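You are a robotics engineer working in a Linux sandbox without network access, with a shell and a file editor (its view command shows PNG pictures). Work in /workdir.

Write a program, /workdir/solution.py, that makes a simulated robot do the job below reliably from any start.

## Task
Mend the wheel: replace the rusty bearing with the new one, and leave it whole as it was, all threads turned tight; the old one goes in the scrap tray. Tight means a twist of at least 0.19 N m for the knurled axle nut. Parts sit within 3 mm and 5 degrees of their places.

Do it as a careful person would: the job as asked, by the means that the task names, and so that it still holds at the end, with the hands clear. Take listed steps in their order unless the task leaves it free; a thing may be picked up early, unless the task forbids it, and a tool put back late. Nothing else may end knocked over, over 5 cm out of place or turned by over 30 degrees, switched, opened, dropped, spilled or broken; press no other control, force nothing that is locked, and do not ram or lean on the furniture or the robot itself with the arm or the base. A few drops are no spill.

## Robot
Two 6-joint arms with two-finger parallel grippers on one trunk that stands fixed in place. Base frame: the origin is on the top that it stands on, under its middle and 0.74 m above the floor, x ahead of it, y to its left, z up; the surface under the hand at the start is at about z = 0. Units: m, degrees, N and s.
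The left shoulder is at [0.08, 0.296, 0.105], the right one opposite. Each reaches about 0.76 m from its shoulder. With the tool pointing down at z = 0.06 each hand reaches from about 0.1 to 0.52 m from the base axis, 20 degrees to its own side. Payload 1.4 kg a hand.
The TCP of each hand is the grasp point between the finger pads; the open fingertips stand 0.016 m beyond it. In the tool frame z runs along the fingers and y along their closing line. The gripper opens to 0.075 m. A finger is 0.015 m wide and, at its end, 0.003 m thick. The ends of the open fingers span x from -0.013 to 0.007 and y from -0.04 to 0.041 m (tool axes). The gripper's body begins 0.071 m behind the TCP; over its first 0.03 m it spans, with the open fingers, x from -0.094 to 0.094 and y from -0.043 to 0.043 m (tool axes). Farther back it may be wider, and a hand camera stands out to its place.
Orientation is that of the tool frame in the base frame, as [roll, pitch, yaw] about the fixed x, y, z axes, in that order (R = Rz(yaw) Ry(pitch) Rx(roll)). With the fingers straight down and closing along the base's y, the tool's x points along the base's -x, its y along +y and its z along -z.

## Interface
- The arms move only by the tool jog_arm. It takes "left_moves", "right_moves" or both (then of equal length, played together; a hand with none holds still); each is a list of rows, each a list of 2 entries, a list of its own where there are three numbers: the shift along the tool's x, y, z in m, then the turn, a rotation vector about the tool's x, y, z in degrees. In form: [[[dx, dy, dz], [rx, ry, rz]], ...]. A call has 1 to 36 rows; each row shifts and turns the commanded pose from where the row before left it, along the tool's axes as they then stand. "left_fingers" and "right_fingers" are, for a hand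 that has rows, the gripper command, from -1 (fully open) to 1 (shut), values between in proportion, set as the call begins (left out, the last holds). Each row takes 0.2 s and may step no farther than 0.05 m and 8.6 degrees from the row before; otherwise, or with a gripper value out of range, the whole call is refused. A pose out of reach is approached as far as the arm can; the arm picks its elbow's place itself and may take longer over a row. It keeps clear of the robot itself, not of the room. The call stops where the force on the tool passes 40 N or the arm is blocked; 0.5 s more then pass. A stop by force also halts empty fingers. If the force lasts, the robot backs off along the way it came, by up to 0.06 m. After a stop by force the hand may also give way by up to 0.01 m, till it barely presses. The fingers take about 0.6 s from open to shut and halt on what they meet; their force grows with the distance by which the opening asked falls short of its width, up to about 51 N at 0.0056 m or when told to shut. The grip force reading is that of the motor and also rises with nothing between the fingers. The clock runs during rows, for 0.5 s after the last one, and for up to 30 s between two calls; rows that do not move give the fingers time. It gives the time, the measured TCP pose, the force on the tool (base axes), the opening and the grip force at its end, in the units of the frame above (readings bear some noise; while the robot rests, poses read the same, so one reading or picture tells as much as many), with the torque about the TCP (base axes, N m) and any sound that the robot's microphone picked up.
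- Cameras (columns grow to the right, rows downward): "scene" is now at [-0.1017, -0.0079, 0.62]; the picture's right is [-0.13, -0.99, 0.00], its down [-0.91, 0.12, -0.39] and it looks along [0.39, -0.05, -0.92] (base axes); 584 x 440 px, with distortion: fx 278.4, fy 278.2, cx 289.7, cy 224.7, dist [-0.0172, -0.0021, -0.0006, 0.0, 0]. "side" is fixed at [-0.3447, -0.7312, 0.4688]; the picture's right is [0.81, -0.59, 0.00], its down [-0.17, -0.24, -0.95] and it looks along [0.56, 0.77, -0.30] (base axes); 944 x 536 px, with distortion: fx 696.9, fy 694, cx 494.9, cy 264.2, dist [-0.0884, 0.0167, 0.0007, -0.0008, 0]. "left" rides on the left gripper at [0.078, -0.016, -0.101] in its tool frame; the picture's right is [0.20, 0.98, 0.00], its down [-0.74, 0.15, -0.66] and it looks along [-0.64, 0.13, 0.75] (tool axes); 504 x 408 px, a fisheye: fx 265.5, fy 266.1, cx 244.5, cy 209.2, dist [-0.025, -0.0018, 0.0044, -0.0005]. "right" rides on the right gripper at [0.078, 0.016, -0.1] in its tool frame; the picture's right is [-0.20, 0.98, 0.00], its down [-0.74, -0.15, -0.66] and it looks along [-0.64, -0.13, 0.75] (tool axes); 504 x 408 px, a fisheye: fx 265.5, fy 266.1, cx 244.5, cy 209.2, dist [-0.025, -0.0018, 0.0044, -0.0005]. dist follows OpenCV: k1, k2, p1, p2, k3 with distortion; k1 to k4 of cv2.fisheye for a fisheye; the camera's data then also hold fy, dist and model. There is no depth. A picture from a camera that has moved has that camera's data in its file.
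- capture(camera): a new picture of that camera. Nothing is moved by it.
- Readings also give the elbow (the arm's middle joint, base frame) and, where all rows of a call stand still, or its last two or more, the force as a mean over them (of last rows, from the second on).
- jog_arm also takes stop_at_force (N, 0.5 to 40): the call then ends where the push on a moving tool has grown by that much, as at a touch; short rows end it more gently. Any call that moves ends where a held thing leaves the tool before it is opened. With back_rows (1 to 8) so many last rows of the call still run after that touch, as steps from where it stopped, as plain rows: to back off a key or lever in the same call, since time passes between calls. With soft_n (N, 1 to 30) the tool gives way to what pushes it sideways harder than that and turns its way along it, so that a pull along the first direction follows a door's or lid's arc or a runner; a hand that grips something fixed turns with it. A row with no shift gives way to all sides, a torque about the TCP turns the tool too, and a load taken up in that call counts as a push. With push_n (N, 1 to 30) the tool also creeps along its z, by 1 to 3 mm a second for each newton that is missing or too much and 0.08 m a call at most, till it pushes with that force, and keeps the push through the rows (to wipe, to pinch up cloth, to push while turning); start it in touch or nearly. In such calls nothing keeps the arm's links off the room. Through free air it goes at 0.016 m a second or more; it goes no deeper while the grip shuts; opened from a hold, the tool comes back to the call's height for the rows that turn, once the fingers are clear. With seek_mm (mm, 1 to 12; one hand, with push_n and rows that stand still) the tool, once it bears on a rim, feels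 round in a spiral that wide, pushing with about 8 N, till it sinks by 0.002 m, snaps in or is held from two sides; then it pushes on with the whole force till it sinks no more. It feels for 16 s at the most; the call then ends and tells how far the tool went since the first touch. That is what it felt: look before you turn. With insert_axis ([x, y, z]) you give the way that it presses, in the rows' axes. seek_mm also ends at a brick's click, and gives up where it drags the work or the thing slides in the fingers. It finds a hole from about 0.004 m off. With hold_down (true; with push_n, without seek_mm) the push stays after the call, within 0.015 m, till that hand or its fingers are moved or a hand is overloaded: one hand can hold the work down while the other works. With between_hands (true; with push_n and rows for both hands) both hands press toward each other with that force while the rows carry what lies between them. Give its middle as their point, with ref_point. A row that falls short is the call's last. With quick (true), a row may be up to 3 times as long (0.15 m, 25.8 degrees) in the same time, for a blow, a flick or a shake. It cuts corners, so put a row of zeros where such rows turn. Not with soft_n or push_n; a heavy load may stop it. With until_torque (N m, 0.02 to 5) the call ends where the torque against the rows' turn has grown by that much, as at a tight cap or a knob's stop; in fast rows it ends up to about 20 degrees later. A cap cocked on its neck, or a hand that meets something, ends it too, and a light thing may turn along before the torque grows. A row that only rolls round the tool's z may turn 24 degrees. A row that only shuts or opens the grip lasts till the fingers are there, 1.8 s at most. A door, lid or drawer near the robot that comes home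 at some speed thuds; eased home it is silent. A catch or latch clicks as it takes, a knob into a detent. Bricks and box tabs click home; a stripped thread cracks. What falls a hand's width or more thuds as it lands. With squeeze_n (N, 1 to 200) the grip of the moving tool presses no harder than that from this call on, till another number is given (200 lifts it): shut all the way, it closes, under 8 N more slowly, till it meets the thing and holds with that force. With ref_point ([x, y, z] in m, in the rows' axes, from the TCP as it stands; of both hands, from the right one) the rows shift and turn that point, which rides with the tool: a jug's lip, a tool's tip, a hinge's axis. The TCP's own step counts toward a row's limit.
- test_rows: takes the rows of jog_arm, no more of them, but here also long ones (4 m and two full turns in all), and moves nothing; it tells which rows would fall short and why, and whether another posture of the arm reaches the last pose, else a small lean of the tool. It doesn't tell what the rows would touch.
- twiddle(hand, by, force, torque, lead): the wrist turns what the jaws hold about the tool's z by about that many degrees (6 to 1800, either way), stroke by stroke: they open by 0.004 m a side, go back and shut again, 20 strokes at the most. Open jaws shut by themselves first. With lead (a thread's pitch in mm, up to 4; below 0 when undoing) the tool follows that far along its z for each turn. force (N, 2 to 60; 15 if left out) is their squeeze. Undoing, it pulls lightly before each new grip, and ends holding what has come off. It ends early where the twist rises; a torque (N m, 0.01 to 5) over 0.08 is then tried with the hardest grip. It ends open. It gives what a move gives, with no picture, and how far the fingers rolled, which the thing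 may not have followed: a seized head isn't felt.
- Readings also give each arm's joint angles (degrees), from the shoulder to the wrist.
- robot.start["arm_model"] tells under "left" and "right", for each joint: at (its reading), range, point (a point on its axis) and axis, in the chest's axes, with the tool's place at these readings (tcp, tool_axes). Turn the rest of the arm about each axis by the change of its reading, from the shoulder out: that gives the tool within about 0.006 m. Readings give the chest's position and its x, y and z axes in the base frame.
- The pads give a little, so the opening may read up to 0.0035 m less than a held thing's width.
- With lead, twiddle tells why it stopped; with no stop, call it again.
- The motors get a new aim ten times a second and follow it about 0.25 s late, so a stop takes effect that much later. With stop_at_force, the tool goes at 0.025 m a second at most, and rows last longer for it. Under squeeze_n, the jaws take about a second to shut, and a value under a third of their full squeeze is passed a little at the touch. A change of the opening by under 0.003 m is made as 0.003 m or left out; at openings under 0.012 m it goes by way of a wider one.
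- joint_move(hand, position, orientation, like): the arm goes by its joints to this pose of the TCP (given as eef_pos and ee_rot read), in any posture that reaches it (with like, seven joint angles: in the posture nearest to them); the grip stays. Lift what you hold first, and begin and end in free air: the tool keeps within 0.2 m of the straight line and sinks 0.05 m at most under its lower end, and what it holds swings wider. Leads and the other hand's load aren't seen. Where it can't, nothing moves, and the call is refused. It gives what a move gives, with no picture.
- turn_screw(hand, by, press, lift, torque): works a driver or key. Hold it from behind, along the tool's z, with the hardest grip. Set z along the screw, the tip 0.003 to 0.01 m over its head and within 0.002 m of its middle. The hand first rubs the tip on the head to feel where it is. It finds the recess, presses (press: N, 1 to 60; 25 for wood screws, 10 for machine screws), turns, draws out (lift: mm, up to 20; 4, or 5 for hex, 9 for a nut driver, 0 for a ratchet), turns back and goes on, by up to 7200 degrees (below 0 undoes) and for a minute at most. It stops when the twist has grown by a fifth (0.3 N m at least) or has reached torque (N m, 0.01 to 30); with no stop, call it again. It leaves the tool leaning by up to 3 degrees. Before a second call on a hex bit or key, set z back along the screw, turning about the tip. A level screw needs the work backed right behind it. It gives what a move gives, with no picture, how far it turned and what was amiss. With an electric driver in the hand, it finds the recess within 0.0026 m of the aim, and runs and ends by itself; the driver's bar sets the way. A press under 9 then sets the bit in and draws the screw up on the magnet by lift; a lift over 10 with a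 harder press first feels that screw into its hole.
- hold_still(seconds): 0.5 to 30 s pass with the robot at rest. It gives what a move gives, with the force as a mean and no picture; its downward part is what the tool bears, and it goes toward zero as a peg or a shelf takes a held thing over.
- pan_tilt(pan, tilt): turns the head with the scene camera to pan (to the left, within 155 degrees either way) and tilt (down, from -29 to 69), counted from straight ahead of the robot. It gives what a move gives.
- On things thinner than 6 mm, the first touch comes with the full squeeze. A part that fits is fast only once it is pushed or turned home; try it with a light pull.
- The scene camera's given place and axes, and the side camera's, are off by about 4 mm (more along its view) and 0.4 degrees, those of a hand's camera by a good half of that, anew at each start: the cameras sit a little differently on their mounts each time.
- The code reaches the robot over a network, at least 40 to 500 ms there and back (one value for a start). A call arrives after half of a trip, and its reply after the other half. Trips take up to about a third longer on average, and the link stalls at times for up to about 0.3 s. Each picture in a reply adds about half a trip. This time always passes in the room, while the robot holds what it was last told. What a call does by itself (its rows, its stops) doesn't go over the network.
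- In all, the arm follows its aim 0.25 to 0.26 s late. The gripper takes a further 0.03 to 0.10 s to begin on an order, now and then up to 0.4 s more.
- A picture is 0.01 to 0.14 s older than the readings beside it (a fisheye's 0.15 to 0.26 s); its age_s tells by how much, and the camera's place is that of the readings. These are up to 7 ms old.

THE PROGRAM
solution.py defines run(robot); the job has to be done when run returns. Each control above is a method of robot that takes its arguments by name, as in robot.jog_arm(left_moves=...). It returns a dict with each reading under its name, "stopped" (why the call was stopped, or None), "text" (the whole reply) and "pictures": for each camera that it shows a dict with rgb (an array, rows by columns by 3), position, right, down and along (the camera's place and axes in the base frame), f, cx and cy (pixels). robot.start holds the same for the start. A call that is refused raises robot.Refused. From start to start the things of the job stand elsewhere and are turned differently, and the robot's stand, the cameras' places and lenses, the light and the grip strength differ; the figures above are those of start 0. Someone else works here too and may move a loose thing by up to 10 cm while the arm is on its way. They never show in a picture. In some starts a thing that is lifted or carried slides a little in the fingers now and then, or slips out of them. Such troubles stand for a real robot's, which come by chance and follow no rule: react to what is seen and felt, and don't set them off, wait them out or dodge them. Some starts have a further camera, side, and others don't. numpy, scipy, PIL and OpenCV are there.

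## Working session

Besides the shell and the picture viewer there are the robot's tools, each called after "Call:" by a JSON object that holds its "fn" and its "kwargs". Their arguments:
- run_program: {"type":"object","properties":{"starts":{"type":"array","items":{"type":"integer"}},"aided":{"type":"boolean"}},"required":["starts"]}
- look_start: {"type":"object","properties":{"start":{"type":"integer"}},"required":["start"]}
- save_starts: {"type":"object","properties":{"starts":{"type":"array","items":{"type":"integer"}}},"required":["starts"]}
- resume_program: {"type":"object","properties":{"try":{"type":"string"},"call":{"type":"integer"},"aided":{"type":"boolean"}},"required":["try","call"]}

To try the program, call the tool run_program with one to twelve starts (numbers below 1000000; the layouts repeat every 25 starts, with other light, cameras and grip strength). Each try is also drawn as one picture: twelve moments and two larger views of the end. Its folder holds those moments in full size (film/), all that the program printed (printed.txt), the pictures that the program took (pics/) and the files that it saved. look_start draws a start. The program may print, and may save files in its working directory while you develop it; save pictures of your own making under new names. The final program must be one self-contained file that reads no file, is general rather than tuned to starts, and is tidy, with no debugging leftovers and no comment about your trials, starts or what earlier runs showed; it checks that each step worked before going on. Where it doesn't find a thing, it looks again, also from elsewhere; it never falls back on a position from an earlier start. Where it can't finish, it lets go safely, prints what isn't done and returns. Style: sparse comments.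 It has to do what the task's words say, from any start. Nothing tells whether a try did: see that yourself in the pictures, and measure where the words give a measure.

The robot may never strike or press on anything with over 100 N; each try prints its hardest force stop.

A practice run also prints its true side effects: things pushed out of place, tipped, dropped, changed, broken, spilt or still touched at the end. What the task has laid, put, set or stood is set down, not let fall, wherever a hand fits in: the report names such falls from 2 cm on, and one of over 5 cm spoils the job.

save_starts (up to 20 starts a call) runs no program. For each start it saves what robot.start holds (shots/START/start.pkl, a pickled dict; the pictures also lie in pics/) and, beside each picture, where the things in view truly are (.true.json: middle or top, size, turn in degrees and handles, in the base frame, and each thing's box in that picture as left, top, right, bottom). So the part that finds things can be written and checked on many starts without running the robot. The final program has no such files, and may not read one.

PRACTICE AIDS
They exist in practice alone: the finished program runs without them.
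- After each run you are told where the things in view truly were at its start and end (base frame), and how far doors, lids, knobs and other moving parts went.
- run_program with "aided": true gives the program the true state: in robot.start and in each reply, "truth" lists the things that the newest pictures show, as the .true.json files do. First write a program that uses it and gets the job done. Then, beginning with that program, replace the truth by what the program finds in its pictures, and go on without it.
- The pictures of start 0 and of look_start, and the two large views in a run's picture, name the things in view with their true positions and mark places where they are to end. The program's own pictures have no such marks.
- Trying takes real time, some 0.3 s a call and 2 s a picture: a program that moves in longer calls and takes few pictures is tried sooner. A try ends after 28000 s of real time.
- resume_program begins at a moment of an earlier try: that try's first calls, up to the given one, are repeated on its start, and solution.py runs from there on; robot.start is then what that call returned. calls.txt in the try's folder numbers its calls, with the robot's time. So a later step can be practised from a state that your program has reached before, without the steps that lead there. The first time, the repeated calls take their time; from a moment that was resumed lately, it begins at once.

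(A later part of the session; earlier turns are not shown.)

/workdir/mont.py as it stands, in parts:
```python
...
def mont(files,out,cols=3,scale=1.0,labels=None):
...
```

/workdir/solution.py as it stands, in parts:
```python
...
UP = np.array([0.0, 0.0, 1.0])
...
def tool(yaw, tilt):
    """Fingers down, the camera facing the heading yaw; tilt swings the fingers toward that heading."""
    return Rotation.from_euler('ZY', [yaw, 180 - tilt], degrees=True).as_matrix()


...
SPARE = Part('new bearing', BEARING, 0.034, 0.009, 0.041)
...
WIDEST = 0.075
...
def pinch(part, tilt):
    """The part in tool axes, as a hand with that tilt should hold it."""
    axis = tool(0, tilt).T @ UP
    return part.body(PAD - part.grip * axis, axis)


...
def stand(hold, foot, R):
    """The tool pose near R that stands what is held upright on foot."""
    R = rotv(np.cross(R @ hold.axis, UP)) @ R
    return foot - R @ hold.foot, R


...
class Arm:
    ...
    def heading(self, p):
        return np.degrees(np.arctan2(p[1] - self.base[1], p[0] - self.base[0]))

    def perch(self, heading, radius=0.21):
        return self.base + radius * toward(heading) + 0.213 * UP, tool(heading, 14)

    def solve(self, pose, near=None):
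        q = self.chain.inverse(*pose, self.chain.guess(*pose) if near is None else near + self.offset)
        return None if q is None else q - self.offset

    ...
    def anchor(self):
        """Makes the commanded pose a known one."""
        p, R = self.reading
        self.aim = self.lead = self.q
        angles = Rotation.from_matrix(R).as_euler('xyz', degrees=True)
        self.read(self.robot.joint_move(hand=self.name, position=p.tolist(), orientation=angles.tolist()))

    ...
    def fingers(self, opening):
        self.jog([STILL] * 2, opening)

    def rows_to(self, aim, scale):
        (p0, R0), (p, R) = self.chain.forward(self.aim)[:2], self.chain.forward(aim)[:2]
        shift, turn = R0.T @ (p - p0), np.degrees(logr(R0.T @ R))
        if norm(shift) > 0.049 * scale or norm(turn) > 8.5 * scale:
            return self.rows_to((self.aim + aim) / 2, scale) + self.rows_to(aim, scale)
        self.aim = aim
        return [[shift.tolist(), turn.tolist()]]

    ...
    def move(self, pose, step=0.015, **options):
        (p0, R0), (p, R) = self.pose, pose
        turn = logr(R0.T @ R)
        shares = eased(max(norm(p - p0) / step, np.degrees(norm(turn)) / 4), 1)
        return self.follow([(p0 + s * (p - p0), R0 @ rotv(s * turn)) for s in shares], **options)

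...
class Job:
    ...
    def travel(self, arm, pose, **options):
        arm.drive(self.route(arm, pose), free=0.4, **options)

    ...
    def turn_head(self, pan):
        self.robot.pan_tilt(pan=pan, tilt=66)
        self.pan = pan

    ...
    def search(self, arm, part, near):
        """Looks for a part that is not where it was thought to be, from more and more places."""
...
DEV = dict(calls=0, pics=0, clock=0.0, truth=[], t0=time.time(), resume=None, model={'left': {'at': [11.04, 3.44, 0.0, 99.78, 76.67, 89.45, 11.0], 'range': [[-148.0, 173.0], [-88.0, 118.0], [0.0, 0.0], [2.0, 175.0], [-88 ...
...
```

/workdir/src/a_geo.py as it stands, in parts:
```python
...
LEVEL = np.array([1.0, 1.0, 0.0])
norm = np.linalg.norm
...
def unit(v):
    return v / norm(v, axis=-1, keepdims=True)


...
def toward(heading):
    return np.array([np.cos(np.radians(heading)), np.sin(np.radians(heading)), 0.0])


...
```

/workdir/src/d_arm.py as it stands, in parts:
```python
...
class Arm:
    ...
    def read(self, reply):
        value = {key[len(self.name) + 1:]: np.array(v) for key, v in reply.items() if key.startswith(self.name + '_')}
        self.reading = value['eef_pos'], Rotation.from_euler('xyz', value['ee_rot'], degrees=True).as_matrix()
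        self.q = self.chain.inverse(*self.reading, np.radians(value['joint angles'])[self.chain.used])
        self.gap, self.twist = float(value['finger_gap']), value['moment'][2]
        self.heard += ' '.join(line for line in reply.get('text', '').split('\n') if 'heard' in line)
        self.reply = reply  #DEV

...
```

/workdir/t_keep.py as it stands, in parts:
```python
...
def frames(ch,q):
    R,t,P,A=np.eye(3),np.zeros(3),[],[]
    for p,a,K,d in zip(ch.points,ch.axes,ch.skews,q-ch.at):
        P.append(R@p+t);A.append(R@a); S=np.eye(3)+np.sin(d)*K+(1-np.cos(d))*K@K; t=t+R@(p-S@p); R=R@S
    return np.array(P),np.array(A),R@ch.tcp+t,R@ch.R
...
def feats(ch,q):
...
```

Call:
{"fn": "run_program", "kwargs": {"starts": [18,13,17,16,10,3,5,23], "aided": true}}

```text
start 18: the program ran to its end; ended at 48 s after 40 calls; force stops 0; side effects: none; picture: runs/022_start18/film.png
truly, at the start (base frame, m): bearing middle [0.004, -0.213, 0.008], turned 171.0 degrees; sack truck wheel middle [0.165, 0.0, 0.071], turned -90.0 degrees; bearing middle [0.165, 0.0, 0.1], turned -90.0 degrees; spacer collar middle [0.165, 0.0, 0.113], turned -90.0 degrees; knurled axle nut middle [0.165, 0.0, 0.127], turned -90.0 degrees; hub cap middle [0.165, 0.0, 0.144], turned -90.0 degrees; scrap tray inside top [0.26, -0.27, 0.004], turned -90.0 degrees; scrap tray middle [0.26, -0.27, 0.018], turned -90.0 degrees; leaflet middle [0.367, 0.088, 0.133], turned -91.0 degrees; bolt keep middle [0.315, 0.7, 0.012], turned -86.0 degrees; deadbolt middle [0.665, -0.06, 0.01], turned -11.0 degrees; door key middle [0.429, 0.785, 0.042], turned -90.0 degrees
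truly, at the end (base frame, m): bearing middle [0.004, -0.213, 0.008], turned 171.0 degrees; sack truck wheel middle [0.165, 0.0, 0.071], turned -90.0 degrees; bearing middle [0.165, 0.0, 0.1], turned -90.0 degrees; spacer collar middle [0.165, 0.0, 0.113], turned -90.0 degrees; knurled axle nut middle [0.165, 0.0, 0.127], turned -90.0 degrees; hub cap middle [0.165, 0.0, 0.144], turned -90.0 degrees; scrap tray inside top [0.26, -0.27, 0.004], turned -90.0 degrees; scrap tray middle [0.26, -0.27, 0.018], turned -90.0 degrees; leaflet middle [0.367, 0.088, 0.133], turned -91.0 degrees; lock cover middle [0.305, 0.84, 0.007], turned -90.0 degrees
ution.py", line 1464, in skip_step
    job.rest(job.left); job.take(job.right, SPARE, True); job.over_axle(job.right); job.check_hold(job.right)
                        ~~~~~~~~^^^^^^^^^^^^^^^^^^^^^^^^
  File "solution.py", line 1059, in take
    (self.take_off if part in self.stack else self.pick_up)(arm, part)
    ~~~~~~~~~~~~~~~~~~~~~~~~~~~~~~~~~~~~~~~~~~~~~~~~~~~~~~~^^^^^^^^^^^
  File "solution.py", line 1038, in pick_up
    hold, R, room = self.approach(arm, part)
                    ~~~~~~~~~~~~~^^^^^^^^^^^
  File "solution.py", line 816, in approach
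    raise Trouble(f'the {arm.name} hand cannot get to the {part.name}')
<run_path>.Trouble: the right hand cannot get to the new bearing

start 13: the program ran to its end; ended at 56 s after 72 calls; force stops 0; side effects: none; picture: runs/022_start13/film.png
truly, at the start (base frame, m): bearing middle [0.028, -0.146, 0.008], turned -109.0 degrees; sack truck wheel middle [0.165, -0.05, 0.071], turned -90.0 degrees; bearing middle [0.165, -0.05, 0.1], turned -90.0 degrees; spacer collar middle [0.165, -0.05, 0.113], turned -90.0 degrees; knurled axle nut middle [0.165, -0.05, 0.127], turned -90.0 degrees; hub cap middle [0.165, -0.05, 0.144], turned -90.0 degrees; scrap tray inside top [0.26, -0.32, 0.004], turned -90.0 degrees; scrap tray middle [0.26, -0.32, 0.018], turned -90.0 degrees; leaflet middle [0.437, 0.033, 0.133], turned -109.0 degrees; deadbolt middle [0.665, -0.11, 0.01], turned -11.0 degrees; bolt keep middle [0.315, 0.65, 0.012], turned -86.0 degrees; way bar (green end pushed in: it drives in; red: o middle [0.514, 0.713, 0.108], slid to 0.005 (shut -0.005, open 0.005); electric cross screwdriver middle [0.519, 0.713, 0.159], turned -90.0 degrees; electric cross screwdriver shaft middle [0.52, 0.713, 0.055], turned to -0.0 degrees (shut 0.0, open 360.0); door key middle [0.429, 0.735, 0.042], turned -90.0 degrees
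truly, at the end (base frame, m): bearing middle [0.028, -0.146, 0.008], turned -109.0 degrees; sack truck wheel middle [0.165, -0.05, 0.071], turned -90.0 degrees; bearing middle [0.165, -0.05, 0.1], turned -90.0 degrees; spacer collar middle [0.165, -0.05, 0.113], turned -90.0 degrees; knurled axle nut middle [0.165, -0.05, 0.127], turned -90.0 degrees; hub cap middle [0.165, -0.05, 0.144], turned -90.0 degrees; scrap tray inside top [0.26, -0.32, 0.004], turned -90.0 degrees; scrap tray middle [0.26, -0.32, 0.018], turned -90.0 degrees; bolt keep middle [0.315, 0.65, 0.012], turned -86.0 degrees; lock cover middle [0.305, 0.79, 0.007], turned -90.0 degrees; leaflet middle [0.437, 0.033, 0.133], turned -109.0 degrees; electric cross screwdriver middle [0.519, 0.713, 0.159], turned -90.0 degrees; square spindle middle [0.425, 0.78, 0.033], turned -90.0 degrees
truly, parts that move: way bar (green end pushed in: it drives in; red: o slides from -5 (shut) to 5 (open) mm: 5 at the start, 5 to 5 on the way, 5 at the end; electric cross screwdriver shaft turns from 0 (shut) to 360 (open) degrees: -0 at the start, -0 to -0 on the way, -0 at the end
ution.py", line 1464, in skip_step
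    job.rest(job.left); job.take(job.right, SPARE, True); job.over_axle(job.right); job.check_hold(job.right)
                        ~~~~~~~~^^^^^^^^^^^^^^^^^^^^^^^^
  File "solution.py", line 1059, in take
    (self.take_off if part in self.stack else self.pick_up)(arm, part)
    ~~~~~~~~~~~~~~~~~~~~~~~~~~~~~~~~~~~~~~~~~~~~~~~~~~~~~~~^^^^^^^^^^^
  File "solution.py", line 1038, in pick_up
    hold, R, room = self.approach(arm, part)
                    ~~~~~~~~~~~~~^^^^^^^^^^^
  File "solution.py", line 816, in approach
    raise Trouble(f'the {arm.name} hand cannot get to the {part.name}')
<run_path>.Trouble: the right hand cannot get to the new bearing

start 17: the program ran to its end; ended at 58 s after 28 calls; force stops 0; side effects: none; picture: runs/022_start17/film.png
truly, at the start (base frame, m): bearing middle [-0.003, -0.113, 0.008], turned -132.0 degrees; sack truck wheel middle [0.165, -0.05, 0.071], turned -90.0 degrees; bearing middle [0.165, -0.05, 0.1], turned -90.0 degrees; spacer collar middle [0.165, -0.05, 0.113], turned -90.0 degrees; knurled axle nut middle [0.165, -0.05, 0.127], turned -90.0 degrees; hub cap middle [0.165, -0.05, 0.144], turned -90.0 degrees; scrap tray inside top [0.26, -0.32, 0.004], turned -90.0 degrees; scrap tray middle [0.26, -0.32, 0.018], turned -90.0 degrees; leaflet middle [0.447, -0.079, 0.133], turned -85.0 degrees; bolt keep middle [0.315, 0.65, 0.012], turned -86.0 degrees; way bar (green end pushed in: it drives in; red: o middle [0.514, 0.713, 0.108], slid to 0.005 (shut -0.005, open 0.005); electric cross screwdriver middle [0.519, 0.713, 0.159], turned -90.0 degrees; deadbolt middle [0.665, -0.11, 0.01], turned -11.0 degrees; electric cross screwdriver shaft middle [0.52, 0.713, 0.055], turned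 to -0.0 degrees (shut 0.0, open 360.0); door key middle [0.429, 0.735, 0.042], turned -90.0 degrees
truly, at the end (base frame, m): bearing middle [-0.003, -0.113, 0.008], turned -132.0 degrees; sack truck wheel middle [0.165, -0.05, 0.071], turned -90.0 degrees; bearing middle [0.165, -0.05, 0.1], turned -90.0 degrees; spacer collar middle [0.165, -0.05, 0.113], turned -90.0 degrees; knurled axle nut middle [0.165, -0.05, 0.127], turned -90.0 degrees; hub cap middle [0.165, -0.05, 0.144], turned -90.0 degrees; scrap tray inside top [0.26, -0.32, 0.004], turned -90.0 degrees; bolt keep middle [0.315, 0.65, 0.012], turned -86.0 degrees; scrap tray middle [0.26, -0.32, 0.018], turned -90.0 degrees; door key middle [0.429, 0.735, 0.042], turned -90.0 degrees; lock cover middle [0.305, 0.79, 0.007], turned -90.0 degrees; electric cross screwdriver middle [0.519, 0.713, 0.159], turned -90.0 degrees; way bar (green end pushed in: it drives in; red: o middle [0.514, 0.713, 0.108], slid to 0.005 (shut -0.005, open 0.005); square spindle middle [0.425, 0.78, 0.033], turned -90.0 degrees; electric cross screwdriver shaft middle [0.52, 0.713, 0.055], turned to -0.0 degrees (shut 0.0, open 360.0); leaflet middle [0.447, -0.079, 0.133], turned -85.0 degrees
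truly, parts that move: way bar (green end pushed in: it drives in; red: o slides from -5 (shut) to 5 (open) mm: 5 at the start, 5 to 5 on the way, 5 at the end; electric cross screwdriver shaft turns from 0 (shut) to 360 (open) degrees: -0 at the start, -0 to -0 on the way, -0 at the end
IDEST)
    ~~~~~~~~~~~^^^^^^^^^^^^^^^^^^^^^^^^^^^^^^^^^^^^^^^^^^^^^^^^^^^^^^^
  File "solution.py", line 775, in travel
    arm.drive(self.route(arm, pose), free=0.4, **options)
    ~~~~~~~~~^^^^^^^^^^^^^^^^^^^^^^^^^^^^^^^^^^^^^^^^^^^^
  File "solution.py", line 593, in drive
    finished = all(self.jog(rows[i:i + 36], **options) for i in range(0, len(rows), 36))
  File "solution.py", line 593, in <genexpr>
    finished = all(self.jog(rows[i:i + 36], **options) for i in range(0, len(rows), 36))
                   ~~~~~~~~^^^^^^^^^^^^^^^^^^^^^^^^^^^
  File "solution.py", line 563, in jog
    raise Trouble(stop or f'the {self.name} arm fell short')
<run_path>.Trouble: the right arm fell short

start 16: the program ran to its end; ended at 79 s after 38 calls; force stops 0; side effects: inner bearing is still touched; picture: runs/022_start16/film.png
truly, at the start (base frame, m): bearing middle [0.018, -0.125, 0.008], turned 39.0 degrees; sack truck wheel middle [0.165, 0.05, 0.071], turned -90.0 degrees; bearing middle [0.165, 0.05, 0.1], turned -90.0 degrees; spacer collar middle [0.165, 0.05, 0.113], turned -90.0 degrees; knurled axle nut middle [0.165, 0.05, 0.127], turned -90.0 degrees; hub cap middle [0.165, 0.05, 0.144], turned -90.0 degrees; scrap tray inside top [0.19, -0.098, 0.004], turned -89.0 degrees; leaflet middle [0.418, 0.129, 0.133], turned -86.0 degrees; scrap tray middle [0.19, -0.098, 0.018], turned -89.0 degrees; deadbolt middle [0.665, -0.01, 0.01], turned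 -11.0 degrees
truly, at the end (base frame, m): bearing middle [0.036, -0.117, 0.128], turned -23.0 degrees; sack truck wheel middle [0.165, 0.05, 0.071], turned -90.0 degrees; bearing middle [0.165, 0.05, 0.1], turned -90.0 degrees; spacer collar middle [0.165, 0.05, 0.113], turned -90.0 degrees; knurled axle nut middle [0.165, 0.05, 0.127], turned -90.0 degrees; hub cap middle [0.165, 0.05, 0.144], turned -90.0 degrees; scrap tray inside top [0.19, -0.098, 0.004], turned -89.0 degrees; scrap tray middle [0.19, -0.098, 0.018], turned -89.0 degrees; bolt keep middle [0.315, 0.75, 0.012], turned -86.0 degrees
d, z), **options)
    ~~~~~~~~~~~^^^^^^^^^^^^^^^^^^^^^^^^^^^^^^^^^^^^^^^^^^^^
  File "solution.py", line 775, in travel
    arm.drive(self.route(arm, pose), free=0.4, **options)
    ~~~~~~~~~^^^^^^^^^^^^^^^^^^^^^^^^^^^^^^^^^^^^^^^^^^^^
  File "solution.py", line 593, in drive
    finished = all(self.jog(rows[i:i + 36], **options) for i in range(0, len(rows), 36))
  File "solution.py", line 593, in <genexpr>
    finished = all(self.jog(rows[i:i + 36], **options) for i in range(0, len(rows), 36))
                   ~~~~~~~~^^^^^^^^^^^^^^^^^^^^^^^^^^^
  File "solution.py", line 563, in jog
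    raise Trouble(stop or f'the {self.name} arm fell short')
<run_path>.Trouble: the right arm fell short

start 10: the program ran to its end; ended at 73 s after 52 calls; force stops 0; side effects: inner bearing is still touched; picture: runs/022_start10/film.png
truly, at the start (base frame, m): bearing middle [0.034, -0.109, 0.008], turned 129.0 degrees; sack truck wheel middle [0.165, 0.05, 0.071], turned -90.0 degrees; bearing middle [0.165, 0.05, 0.1], turned -90.0 degrees; spacer collar middle [0.165, 0.05, 0.113], turned -90.0 degrees; knurled axle nut middle [0.165, 0.05, 0.127], turned -90.0 degrees; hub cap middle [0.165, 0.05, 0.144], turned -90.0 degrees; scrap tray inside top [0.26, -0.22, 0.004], turned -90.0 degrees; scrap tray middle [0.26, -0.22, 0.018], turned -90.0 degrees; leaflet middle [0.465, -0.029, 0.133], turned -87.0 degrees; deadbolt middle [0.665, -0.01, 0.01], turned -11.0 degrees
truly, at the end (base frame, m): bearing middle [0.166, 0.049, 0.166], turned 85.0 degrees; sack truck wheel middle [0.165, 0.05, 0.071], turned -90.0 degrees; bearing middle [0.165, 0.05, 0.1], turned -90.0 degrees; spacer collar middle [0.165, 0.05, 0.113], turned -90.0 degrees; knurled axle nut middle [0.165, 0.05, 0.127], turned -90.0 degrees; hub cap middle [0.165, 0.05, 0.144], turned -90.0 degrees; scrap tray inside top [0.26, -0.22, 0.004], turned -90.0 degrees; leaflet middle [0.465, -0.029, 0.133], turned -87.0 degrees; scrap tray middle [0.26, -0.22, 0.018], turned -90.0 degrees
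The wheel is mended.

start 3: the program ran to its end; ended at 73 s after 43 calls; force stops 0; side effects: inner bearing is still touched; picture: runs/022_start3/film.png
truly, at the start (base frame, m): bearing middle [0.121, -0.193, 0.008], turned 81.0 degrees; sack truck wheel middle [0.165, 0.0, 0.071], turned -90.0 degrees; bearing middle [0.165, 0.0, 0.1], turned -90.0 degrees; spacer collar middle [0.165, 0.0, 0.113], turned -90.0 degrees; knurled axle nut middle [0.165, 0.0, 0.127], turned -90.0 degrees; hub cap middle [0.165, 0.0, 0.144], turned -90.0 degrees; scrap tray inside top [0.26, -0.27, 0.004], turned -90.0 degrees; scrap tray middle [0.26, -0.27, 0.018], turned -90.0 degrees; leaflet middle [0.413, 0.108, 0.133], turned -85.0 degrees; deadbolt middle [0.665, -0.06, 0.01], turned -11.0 degrees; bolt keep middle [0.315, 0.7, 0.012], turned -86.0 degrees
truly, at the end (base frame, m): bearing middle [0.164, -0.003, 0.165], turned 17.0 degrees; sack truck wheel middle [0.165, 0.0, 0.071], turned -90.0 degrees; bearing middle [0.165, 0.0, 0.1], turned -90.0 degrees; spacer collar middle [0.165, 0.0, 0.113], turned -90.0 degrees; knurled axle nut middle [0.165, 0.0, 0.127], turned -90.0 degrees; hub cap middle [0.165, 0.0, 0.144], turned -90.0 degrees; scrap tray inside top [0.26, -0.27, 0.004], turned -90.0 degrees; leaflet middle [0.413, 0.108, 0.133], turned -85.0 degrees; scrap tray middle [0.26, -0.27, 0.018], turned -90.0 degrees; lock cover middle [0.305, 0.84, 0.007], turned -90.0 degrees
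The wheel is mended.

start 5: the program ran to its end; ended at 49 s after 37 calls; force stops 0; side effects: none; picture: runs/022_start5/film.png
truly, at the start (base frame, m): bearing middle [0.161, -0.194, 0.008], turned -138.0 degrees; sack truck wheel middle [0.165, 0.05, 0.071], turned -90.0 degrees; bearing middle [0.165, 0.05, 0.1], turned -90.0 degrees; spacer collar middle [0.165, 0.05, 0.113], turned -90.0 degrees; knurled axle nut middle [0.165, 0.05, 0.127], turned -90.0 degrees; hub cap middle [0.165, 0.05, 0.144], turned -90.0 degrees; scrap tray inside top [0.26, -0.22, 0.004], turned -90.0 degrees; leaflet middle [0.39, 0.139, 0.133], turned -95.0 degrees; scrap tray middle [0.26, -0.22, 0.018], turned -90.0 degrees; deadbolt middle [0.665, -0.01, 0.01], turned -11.0 degrees
truly, at the end (base frame, m): bearing middle [0.161, -0.194, 0.008], turned -138.0 degrees; sack truck wheel middle [0.165, 0.05, 0.071], turned -90.0 degrees; bearing middle [0.165, 0.05, 0.1], turned -90.0 degrees; spacer collar middle [0.165, 0.05, 0.113], turned -90.0 degrees; knurled axle nut middle [0.165, 0.05, 0.127], turned -90.0 degrees; hub cap middle [0.165, 0.05, 0.144], turned -90.0 degrees; scrap tray inside top [0.26, -0.22, 0.004], turned -90.0 degrees; scrap tray middle [0.26, -0.22, 0.018], turned -90.0 degrees; bolt keep middle [0.315, 0.75, 0.012], turned -86.0 degrees; leaflet middle [0.39, 0.139, 0.133], turned -95.0 degrees
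ution.py", line 1464, in skip_step
    job.rest(job.left); job.take(job.right, SPARE, True); job.over_axle(job.right); job.check_hold(job.right)
                        ~~~~~~~~^^^^^^^^^^^^^^^^^^^^^^^^
  File "solution.py", line 1059, in take
    (self.take_off if part in self.stack else self.pick_up)(arm, part)
    ~~~~~~~~~~~~~~~~~~~~~~~~~~~~~~~~~~~~~~~~~~~~~~~~~~~~~~~^^^^^^^^^^^
  File "solution.py", line 1038, in pick_up
    hold, R, room = self.approach(arm, part)
                    ~~~~~~~~~~~~~^^^^^^^^^^^
  File "solution.py", line 816, in approach
    raise Trouble(f'the {arm.name} hand cannot get to the {part.name}')
<run_path>.Trouble: the right hand cannot get to the new bearing

start 23: the program ran to its end; ended at 82 s after 38 calls; force stops 0; side effects: inner bearing is still touched; picture: runs/022_start23/film.png
truly, at the start (base frame, m): bearing middle [0.065, -0.111, 0.008], turned 42.0 degrees; sack truck wheel middle [0.165, 0.05, 0.071], turned -90.0 degrees; bearing middle [0.165, 0.05, 0.1], turned -90.0 degrees; spacer collar middle [0.165, 0.05, 0.113], turned -90.0 degrees; knurled axle nut middle [0.165, 0.05, 0.127], turned -90.0 degrees; hub cap middle [0.165, 0.05, 0.144], turned -90.0 degrees; scrap tray inside top [0.26, -0.22, 0.004], turned -90.0 degrees; scrap tray middle [0.26, -0.22, 0.018], turned -90.0 degrees; leaflet middle [0.477, -0.072, 0.133], turned -90.0 degrees; deadbolt middle [0.665, -0.01, 0.01], turned -11.0 degrees
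truly, at the end (base frame, m): bearing middle [0.164, 0.049, 0.165], turned 7.0 degrees; sack truck wheel middle [0.165, 0.05, 0.071], turned -90.0 degrees; bearing middle [0.165, 0.05, 0.1], turned -90.0 degrees; spacer collar middle [0.165, 0.05, 0.113], turned -90.0 degrees; knurled axle nut middle [0.165, 0.05, 0.127], turned -90.0 degrees; hub cap middle [0.165, 0.05, 0.144], turned -90.0 degrees; scrap tray inside top [0.26, -0.22, 0.004], turned -90.0 degrees; scrap tray middle [0.26, -0.22, 0.018], turned -90.0 degrees; leaflet middle [0.477, -0.072, 0.133], turned -90.0 degrees; bolt keep middle [0.315, 0.75, 0.012], turned -86.0 degrees
The wheel is mended.
```

```bash
cd /workdir && for s in 18 13 17 16 10 3 5 23; do echo "--- $s"; grep "survey" runs/022_start$s/log.txt | cut -c1-40; sed -n '/fit axle/h;/route left \[16[45]\.[0-9] 48/{x;s/.*//;x};p' runs/022_start$s/log.txt | awk '/route left \[16[45].[0-9 ]* 48/{n++} n>=2' | grep "^ *[0-9]" | sed 's/  */ /g' | awk '/try tilt/{printf "(%s %s %s)",$4,$6,$8; t=1; next} {if(t)print ""; t=0; print}' | cut -c1-600; echo; done
```

```text
--- 18
  15 survey [164.   2.   0.] (array([ 0.
 38 route left [165.1 481.9 213. ] vias 1 room 24
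(-31 50 11)(-31 40 11)(-31 30 11)(-31 20 10)(-25 -290 6)(-25 -300 5)(-31 -300 9)(-31 -290 7)(-25 50 3)(-19 -70 2)(-19 -290 2)(-31 -280 2)(-39 -300 9)(-39 -290 7)(-39 -280 5)

--- 13
  16 survey [164. -42.   0.] (array([ 0.
 40 route left [164.9 482. 213. ] vias 0 room 23
(-25 -270 30)(-25 -260 36)(-25 -250 40)(-25 -280 26)(-25 70 25)(-25 -240 24)(-19 -280 27)(-19 -270 29)(-31 -260 39)(-19 -260 34)(-31 -250 39)(-19 -250 39)(-31 -270 31)(-31 -240 25)(-31 -280 26)(-19 -240 24)(-19 70 23)(-31 70 22)(-25 -130 8)(-25 -230 8)(-25 60 8)(-19 -130 8)(-19 -230 8)(-19 60 8)(-31 -230 8)(-31 60 9)(-31 -130 3)(-10 -280 30)(-39 -250 37)(-10 -270 26)(-39 -260 43)(-39 -240 25)(-39 -270 34)(-39 -280 26)(-10 -260 23)(-10 70 21)(-10 -250 22)(-10 -240 22)(-39 70 19)(5 70 17)(-10 -230 10)(-10 -130 10)(-10 60 8)(-39 -130 8)(-39 -230 8)(5 60 11)(5 -80 9)

--- 17
  17 survey [164. -52.   0.] (array([ 0.
 42 route left [165.1 481.8 213. ] vias 0 room 21
(-25 -260 27)(-25 -250 30)
 51 route right [ -3.9 -119.5 88.9] vias 1 room 26
 58 !! right hand out of reach, approached as far as the arm can: row 25 (row 25: the arm would meet the robot's body; short by 0.004 m and 3.0 degrees) gap 75.0

--- 16
  17 survey [166.  50.   0.] (array([ 0.
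 44 route left [165. 482. 213.] vias 0 room 24
(-25 -260 26)(-25 -250 35)
 53 route right [ 18. -127.3 88.9] vias 1 room 27
 64 fit new bearing q=0.98 [-12.5 10.5 6.7] [ 0.3 -0.1] pic 11
 67 fit new bearing q=0.92 [-0.4 -0.8 0.3] [-0. -0.6] pic 12
 72 grip new bearing gap 40.9 51.7 TRUE [ 18 -126 0] t0 y39
 75 fit hold q=0.90 [ 0.4 0.6 -1.2] [-0.2 0.2] pic 14
 75 route right [167.2 47.9 178.4] vias 1 room 7
 79 !! right hand out of reach, approached as far as the arm can: row 14 (row 14: the arm would meet the robot's body; short by 0.004 m and 3.0 degrees) gap 40.9

--- 10
  15 survey [162.  50.   0.] (array([ 0.
 37 route left [165.1 481.8 213. ] vias 0 room 23
(-25 -120 27)(-25 -130 31)(-25 -230 24)(-31 -120 27)(-19 -120 27)(-31 -130 31)(-19 -130 32)(-19 -110 24)
 45 route right [ 35.3 -110.3 89.1] vias 0 room 21
 51 fit new bearing q=0.84 [ 61.9 -21.9 1.3] [ 0.6 -0.1] pic 11
(-25 -250 30)(-25 -240 32)(-31 -250 30)(-19 -80 24)
 52 route right [ 97.3 -132.6 89.1] vias 0 room 20
 55 fit new bearing q=0.95 [-0.2 -4.1 -0.8] [ 0.4 -0. ] pic 12
 57 fit new bearing q=0.94 [ 0.1 1.5 -0.7] [-0.3 0.5] pic 13
 61 grip new bearing gap 40.2 56.9 TRUE [ 94 -135 0] t0 y129
 64 fit hold q=0.91 [ 0.6 -0.4 -0.4] [0.1 1. ] pic 15
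 64 route right [162.1 50.5 179.3] vias 1 room 7
 73 fit hold q=0.89 [ 0.4 0.1 -0.2] [ 0.6 -0.4] pic 16

--- 3
  17 survey [162.   2.   0.] (array([ 0.
 43 route left [164.9 482. 213. ] vias 0 room 23
(-19 -70 17)(-19 70 17)(-25 -80 13)(-19 -80 15)(-25 -90 10)(-19 80 13)(-19 -60 12)(-19 -50 12)
 50 route right [ 123.3 -191.8 89.1] vias 0 room 32
 55 fit new bearing q=0.90 [ 7. -1. 0.3] [0.1 0. ] pic 11
 57 fit new bearing q=0.90 [ 1.7 0.8 -0.2] [-0.2 0.5] pic 12
 62 grip new bearing gap 40.0 60.5 TRUE [ 121 -196 0] t0 y81
 65 fit hold q=0.80 [ 0.3 0.1 -0.4] [1.2 1.8] pic 14
 65 route right [161.8 2. 179.1] vias 1 room 7
 73 fit hold q=0.84 [-0.3 -0.4 0.3] [-0.1 -0.7] pic 15

--- 5
  16 survey [160.  50.   0.] (array([ 0.
 40 route left [164.8 481.8 213. ] vias 0 room 24
(-25 110 15)(-19 110 16)(-25 100 11)(-25 120 11)(-19 100 11)(-31 120 11)(-31 110 10)(-19 120 10)(-25 90 6)(-19 90 7)(-31 90 5)(-31 100 5)(-19 80 4)

--- 23
  18 survey [162.  48.   0.] (array([ 0.
 46 route left [165.1 482.1 213. ] vias 0 room 24
(-25 -100 27)
 55 route right [ 68.4 -112.5 88.9] vias 0 room 37
 60 fit new bearing q=0.77 [-4.8 -3.9 -0.6] [-0. -0.] pic 11
 63 fit new bearing q=0.84 [-0.1 1. 1. ] [ 0.1 -0.5] pic 12
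 68 grip new bearing gap 40.9 57.1 TRUE [ 64 -115 0] t0 y41
 72 fit hold q=0.82 [ 0.1 -0.9 -0.5] [-0.1 -0.3] pic 14
 72 route right [163.5 47.8 179.7] vias 1 room 7
 81 fit hold q=0.78 [0.5 0.2 0.2] [0.9 0.1] pic 15
```

```bash
cd /workdir && cat > t_keep4.py <<'E'
exec(open('t_keep.py').read().split("if __name__")[0])
W=500
def panel(): return np.full((W,W,3),255,np.uint8)
ims=[panel() for _ in range(6)]
def dot(im,x,y,col,cx=0,cy=0,k=1600): cv2.circle(im,(int(W/2+(x-cx)*k),int(W/2-(y-cy)*k)),2,col,-1)
for ch,qs,k in D:
    for q,bad in ([(qs[-1],0)] if k is None else [(qs[k],1)]+[(x,0) for x in qs[max(0,k-12):max(0,k-1):3]]):
        P,A,p,R=frames(ch,q); col=(0,0,255) if bad else (0,190,0)
        cam=p+R@[0.078,0.016,-0.1]
        h=np.arctan2(*(P[3]-P[0])[1::-1]); f=toward(np.degrees(h)); 
        f=feats(ch,q)
        near_post=min(f['wrist-post'],f['hand-post'],f['hand-foot'])<0.045
        u=unit(P[2]-P[1]); s=A[1]; n=np.cross(s,u); c=cam-P[1]
        if not near_post:
            dot(ims[0],c@n,c@u,col,0.05,0.1); dot(ims[1],c@n,c@s,col,0.05,0)
            d=p-P[0]*LEVEL; dot(ims[2],norm(d[:2]),d[2],col,0.12,0.1)
        elif min(f['cam-upper'],f['hand-upper'],f['hand-base'])>0.055:
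            m=P[4]-0.035*A[4]
            if f['hand-foot']>0.02:
                dot(ims[3],m[0],m[1],col,0,-0.05); dot(ims[4],norm(m[:2]),m[2],col,0.1,0.25); dot(ims[5],cam[0],cam[1],col,0,-0.05)
for im in ims:
    for g in np.arange(-0.2,0.21,0.05): 
        cv2.line(im,(int(W/2+g*1600),0),(int(W/2+g*1600),W),(200,200,200)); cv2.line(im,(0,int(W/2+g*1600)),(W,int(W/2+g*1600)),(200,200,200))
mont(ims,'m.png',3,1,['cam n,u c=(.05,.1)','cam n,side c=(.05,0)','tcp r,z c=(.12,.1)','motor xy c=(0,-.05)','motor r,z c=(.1,.25)','cam xy c=(0,-.05)'])
E
python3 t_keep4.py
```

```text
Counter({"the arm would meet the robot's body": 447, 'every row is in reach': 253})
```

View /workdir/m.png

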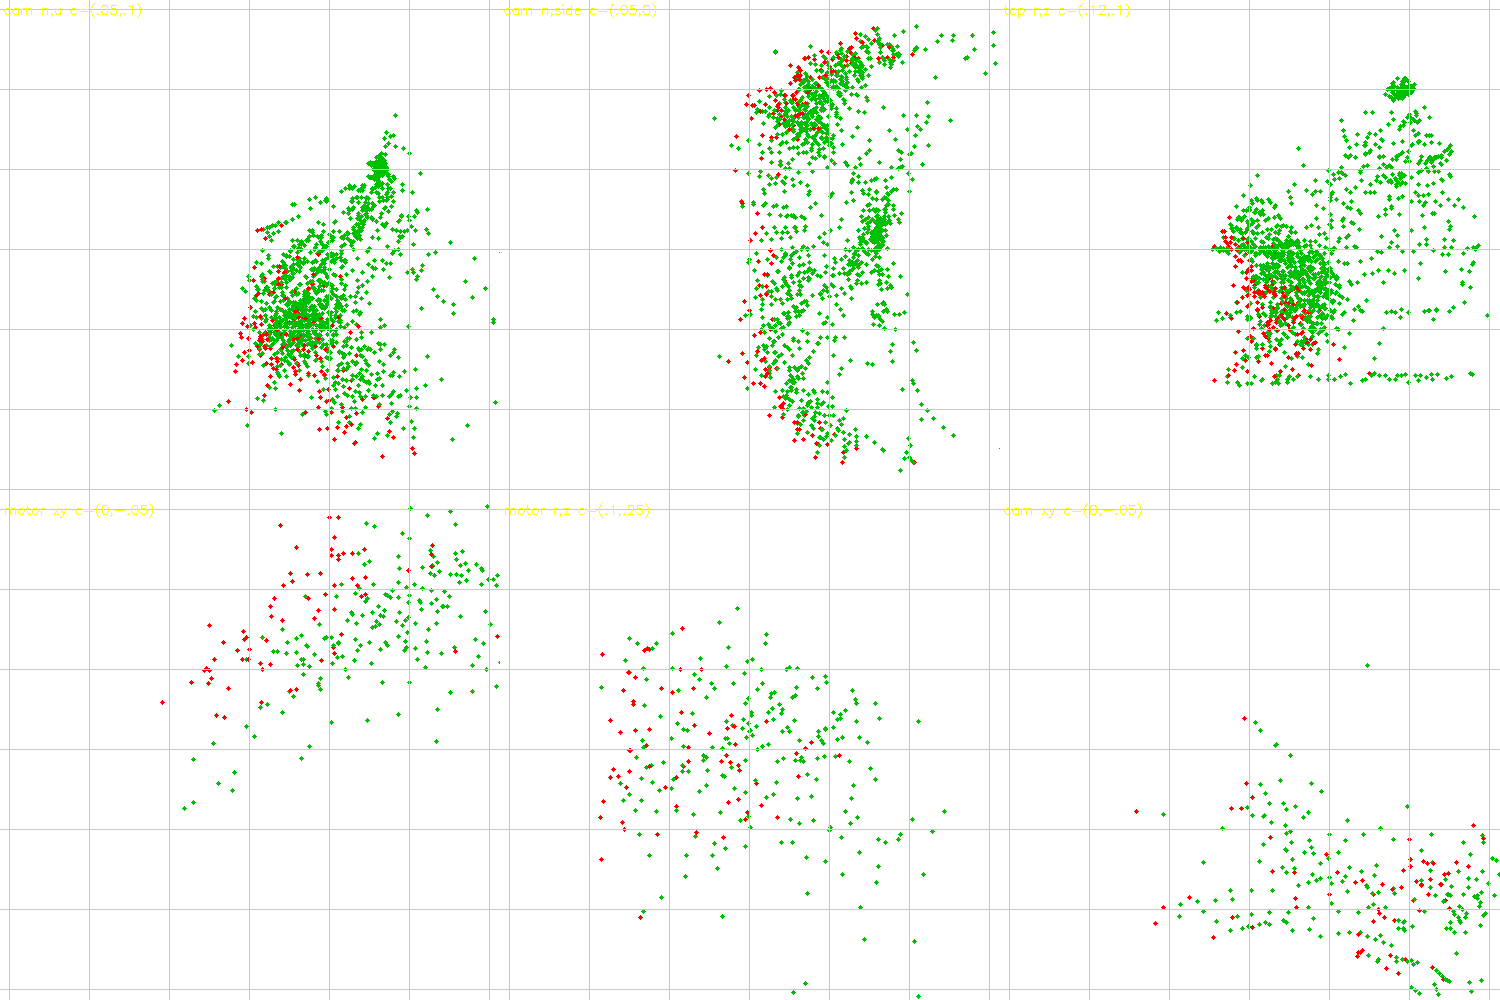

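```bash
cd /workdir && cat > exp_keep.py <<'E'

import re
DRIVES=[]; DEV={'clock':0}
def log(*a): pass
def note(*a): pass
def run(robot):
    job=Job(robot); arm=job.right
    arm.anchor(); p,R=arm.pose
    arm.move((p + 0.04 * unit(arm.base - p * LEVEL) + 0.02 * UP, R), opening=WIDEST)
    job.travel(arm,arm.perch(0)); job.travel(arm,arm.perch(25,0.19)); job.turn_head(-50)
    which=round(robot.start['left_eef_pos'][1],2)==0.37
    out=[]
    for opening,spot in ([(0.075,(0.004,-0.213)),(0.056,(0.004,-0.213))] if which else [(0.067,(0.121,-0.193)),(0.067,(-0.003,-0.113)),(0.067,(0.161,-0.194))]):
        arm.fingers(opening); arm.anchor(); aim=arm.aim
        foot=np.r_[spot,0]; out.append(f'{opening} {spot}')
        for tilt in (-40,-32,-25,-18,-8,2):
            line='%4d '%tilt
            for yaw in range(-130,131,10):
                hold=pinch(SPARE,tilt); R=tool(arm.heading(foot)+yaw,tilt)
                qs=[arm.solve(stand(hold,foot+z*UP,R)) for z in (0.07,0.05,0.03,0.015,0)]
                if min(map(arm.chain.slack,qs))<1: line+='  -'; continue
                path=[*np.linspace(aim,qs[0],15)[1:-1],*qs]+[arm.solve(stand(hold,foot+r*toward(a),R)) for r in (0.004,0.008,0.012) for a in range(0,360,90)]
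                if any(q is None for q in path): line+='  -'; continue
                arm.aim=aim; rows=[row for q in path for row in arm.rows_to(q,np.inf)]
                t=robot.test_rows(right_moves=rows)['text']; m=re.search(r'\(row (\d+): (\w+ \w+ \w+)',t)
                line+='  #' if not m else '%3s'%(m[1]+('' if 'body' in t else 'j'))
            out.append(line)
        arm.aim=aim
    open('log.txt','w').write('\n'.join(['     '+''.join('%3d'%(y//10) for y in range(-130,131,10))]+out))
E
cat src/[a-e]_*.py exp_keep.py > solution.py
```

```text
(no output)
```

Call:
{"fn": "run_program", "kwargs": {"starts": [18,5], "aided": true}}

```text
start 18: the program ran to its end; ended at 35 s after 299 calls; force stops 0; side effects: none; picture: runs/023_start18/film.png
truly, at the start (base frame, m): bearing middle [0.004, -0.213, 0.008], turned 171.0 degrees; sack truck wheel middle [0.165, 0.0, 0.071], turned -90.0 degrees; bearing middle [0.165, 0.0, 0.1], turned -90.0 degrees; spacer collar middle [0.165, 0.0, 0.113], turned -90.0 degrees; knurled axle nut middle [0.165, 0.0, 0.127], turned -90.0 degrees; hub cap middle [0.165, 0.0, 0.144], turned -90.0 degrees; scrap tray inside top [0.26, -0.27, 0.004], turned -90.0 degrees; scrap tray middle [0.26, -0.27, 0.018], turned -90.0 degrees; leaflet middle [0.367, 0.088, 0.133], turned -91.0 degrees; bolt keep middle [0.315, 0.7, 0.012], turned -86.0 degrees; deadbolt middle [0.665, -0.06, 0.01], turned -11.0 degrees; door key middle [0.429, 0.785, 0.042], turned -90.0 degrees
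truly, at the end (base frame, m): bearing middle [0.004, -0.213, 0.008], turned 171.0 degrees; sack truck wheel middle [0.165, 0.0, 0.071], turned -90.0 degrees; bearing middle [0.165, 0.0, 0.1], turned -90.0 degrees; spacer collar middle [0.165, 0.0, 0.113], turned -90.0 degrees; knurled axle nut middle [0.165, 0.0, 0.127], turned -90.0 degrees; hub cap middle [0.165, 0.0, 0.144], turned -90.0 degrees; scrap tray inside top [0.26, -0.27, 0.004], turned -90.0 degrees; scrap tray middle [0.26, -0.27, 0.018], turned -90.0 degrees; leaflet middle [0.367, 0.088, 0.133], turned -91.0 degrees; bolt keep middle [0.315, 0.7, 0.012], turned -86.0 degrees; door key middle [0.429, 0.785, 0.042], turned -90.0 degrees

start 5: the program ran to its end; ended at 93 s after 463 calls; force stops 0; side effects: none; picture: runs/023_start5/film.png
truly, at the start (base frame, m): bearing middle [0.161, -0.194, 0.008], turned -138.0 degrees; sack truck wheel middle [0.165, 0.05, 0.071], turned -90.0 degrees; bearing middle [0.165, 0.05, 0.1], turned -90.0 degrees; spacer collar middle [0.165, 0.05, 0.113], turned -90.0 degrees; knurled axle nut middle [0.165, 0.05, 0.127], turned -90.0 degrees; hub cap middle [0.165, 0.05, 0.144], turned -90.0 degrees; scrap tray inside top [0.26, -0.22, 0.004], turned -90.0 degrees; leaflet middle [0.39, 0.139, 0.133], turned -95.0 degrees; scrap tray middle [0.26, -0.22, 0.018], turned -90.0 degrees; deadbolt middle [0.665, -0.01, 0.01], turned -11.0 degrees
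truly, at the end (base frame, m): bearing middle [0.161, -0.194, 0.008], turned -138.0 degrees; sack truck wheel middle [0.165, 0.05, 0.071], turned -90.0 degrees; bearing middle [0.165, 0.05, 0.1], turned -90.0 degrees; spacer collar middle [0.165, 0.05, 0.113], turned -90.0 degrees; knurled axle nut middle [0.165, 0.05, 0.127], turned -90.0 degrees; hub cap middle [0.165, 0.05, 0.144], turned -90.0 degrees; scrap tray inside top [0.26, -0.22, 0.004], turned -90.0 degrees; leaflet middle [0.39, 0.139, 0.133], turned -95.0 degrees; scrap tray middle [0.26, -0.22, 0.018], turned -90.0 degrees
```

```bash
cd /workdir && cat runs/023_start18/log.txt; echo; cat runs/023_start5/log.txt
```

```text
     -13-12-11-10 -9 -8 -7 -6 -5 -4 -3 -2 -1  0  1  2  3  4  5  6  7  8  9 10 11 12 13
0.075 (0.004, -0.213)
 -40  10 11 12 13 14 15 15 15 15 14 13 12 12 11 11 10 10  9  9  9  8  8  -  -  -  -  -
 -32  10 11 12 13 14 14 15 15 15 14 13 13 12 11 11 10 10 10  9  9 10 15  -  -  -  -  -
 -25  11 12 13 13 14 14 15 15 15 15 13 13 12 12 11 11 10 10 17 22 30 15 14  -  -  -  -
 -18  12 12 13 13 14 14 15 15 15 15 15 15 15 15 16 16 16 16 17 26 15 14 14 13  -  -  -
  -8  12 13 13 13 14 14 14 15 15 15 15 15 15 15 15 15 15 16 17 15 14 14 14 14 13 13 12
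   2  13 13 13 13 13 14 14 14 15 15 15 15 15 14 13 14 15 15 15 14 14 14 14 14 13 13 13
0.056 (0.004, -0.213)
 -40  11 12 13 14 15 15 15 15 15 14 13 12 12 11 11 10 10  9  9  9  8  8  -  -  -  -  -
 -32  12 13 13 14 15 15 15 15 15 14 13 13 12 11 11 10 10 10  9  9 10 15  -  -  -  -  -
 -25  12 13 14 14 15 15 15 15 15 15 13 13 12 12 11 11 10 10 17 22 30 15 15  -  -  -  -
 -18  12 13 14 14 15 15 15 15 15 15 15 15 15 15 16 16 16 16 17 26 27 15 15 15  -  -  -
  -8  13 13 14 14 15 15 15 15 15 15 15 15 15 15 14 15 15 16 17 23 15 15 15 15 14 13 13
   2  13 14 14 14 15 15 15 15 15 15 15 15 15 14 13 14 15 15 16 15 15 15 15 15 14 14 13
     -13-12-11-10 -9 -8 -7 -6 -5 -4 -3 -2 -1  0  1  2  3  4  5  6  7  8  9 10 11 12 13
0.067 (0.121, -0.193)
 -40  12 14 15 15 15 16  #  #  #  #  #  -  -  -  -  - 15 15 15 15 14 14 13 15 15 13 12
 -32  13 14 15 15 15  #  #  #  #  #  #  #  #  #  #  # 15 15 15 15 15 15 15 15 15 14 13
 -25  13 14 15 15 15 29  #  #  #  #  #  #  #  # 30 30 15 15 15 15 15 15 15 15 15 14 13
 -18  13 14 15 15 15 29  #  #  #  #  #  #  # 22 18 18 15 15 15 15 15 15 15 16 15 14 13
  -8  14 14 15 15 15 25 29  #  #  #  #  # 18 16 16 16 15 15 15 15 15 15 15 16 15 14 14
   2  14 15 15 15 15 17 21 29  #  #  # 18 16 15 15 15 15 15 15 15 15 15 15 16 16 15 14
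0.067 (-0.003, -0.113)
 -40  15 26 28 24 17 16 14 14  -  -  -  -  -  -  -  -  -  -  - 10 10 10 10  9  9  #  #
 -32  16 26 28 24 18 17 15 14 14 13  -  -  -  -  -  -  - 10 10 11 10 10 10 10 10  #  #
 -25  17 26 28 24 18 17 15 14 14 13 13 12 12 11 11 11 10 10 11 11 11 10 10 10  #  #  #
 -18  18 26 28 24 18 17 15 15 14 13 13 12 12 12 11 11 11 11 12 11 11 11 11 11  #  #  #
  -8  19 28 28 24 18 18 16 15 14 13 13 13 12 12 11 11 12 12 12 12 12 12 12  #  #  #  #
   2   - 24 24 24 20 18 17 15 14 14 13 13 12 12 14 13 13 13 13 13 12 13 28  #  #  #  -
0.067 (0.161, -0.194)
 -40  14  #  #  #  #  #  #  #  #  #  -  -  -  -  -  -  -  #  #  #  # 30 17 16 15 15 14
 -32  14  #  #  #  #  #  #  #  #  #  #  #  #  #  #  #  #  #  #  #  # 29 18 16 16 16 14
 -25  14  #  #  #  #  #  #  #  #  #  #  #  #  #  #  #  #  #  #  #  #  # 22 17 16 16 14
 -18  14  #  #  #  #  #  #  #  #  #  #  #  #  #  #  #  #  #  #  #  #  # 22 17 17 17 14
  -8  15  #  #  #  #  #  #  #  #  #  #  #  # 26 18 29 29  #  #  #  #  # 26 18 18 18 15
   2   - 29  #  #  #  #  #  #  #  #  #  # 18 16 16 16 17 29  #  #  #  # 30 21 20 21  -
```

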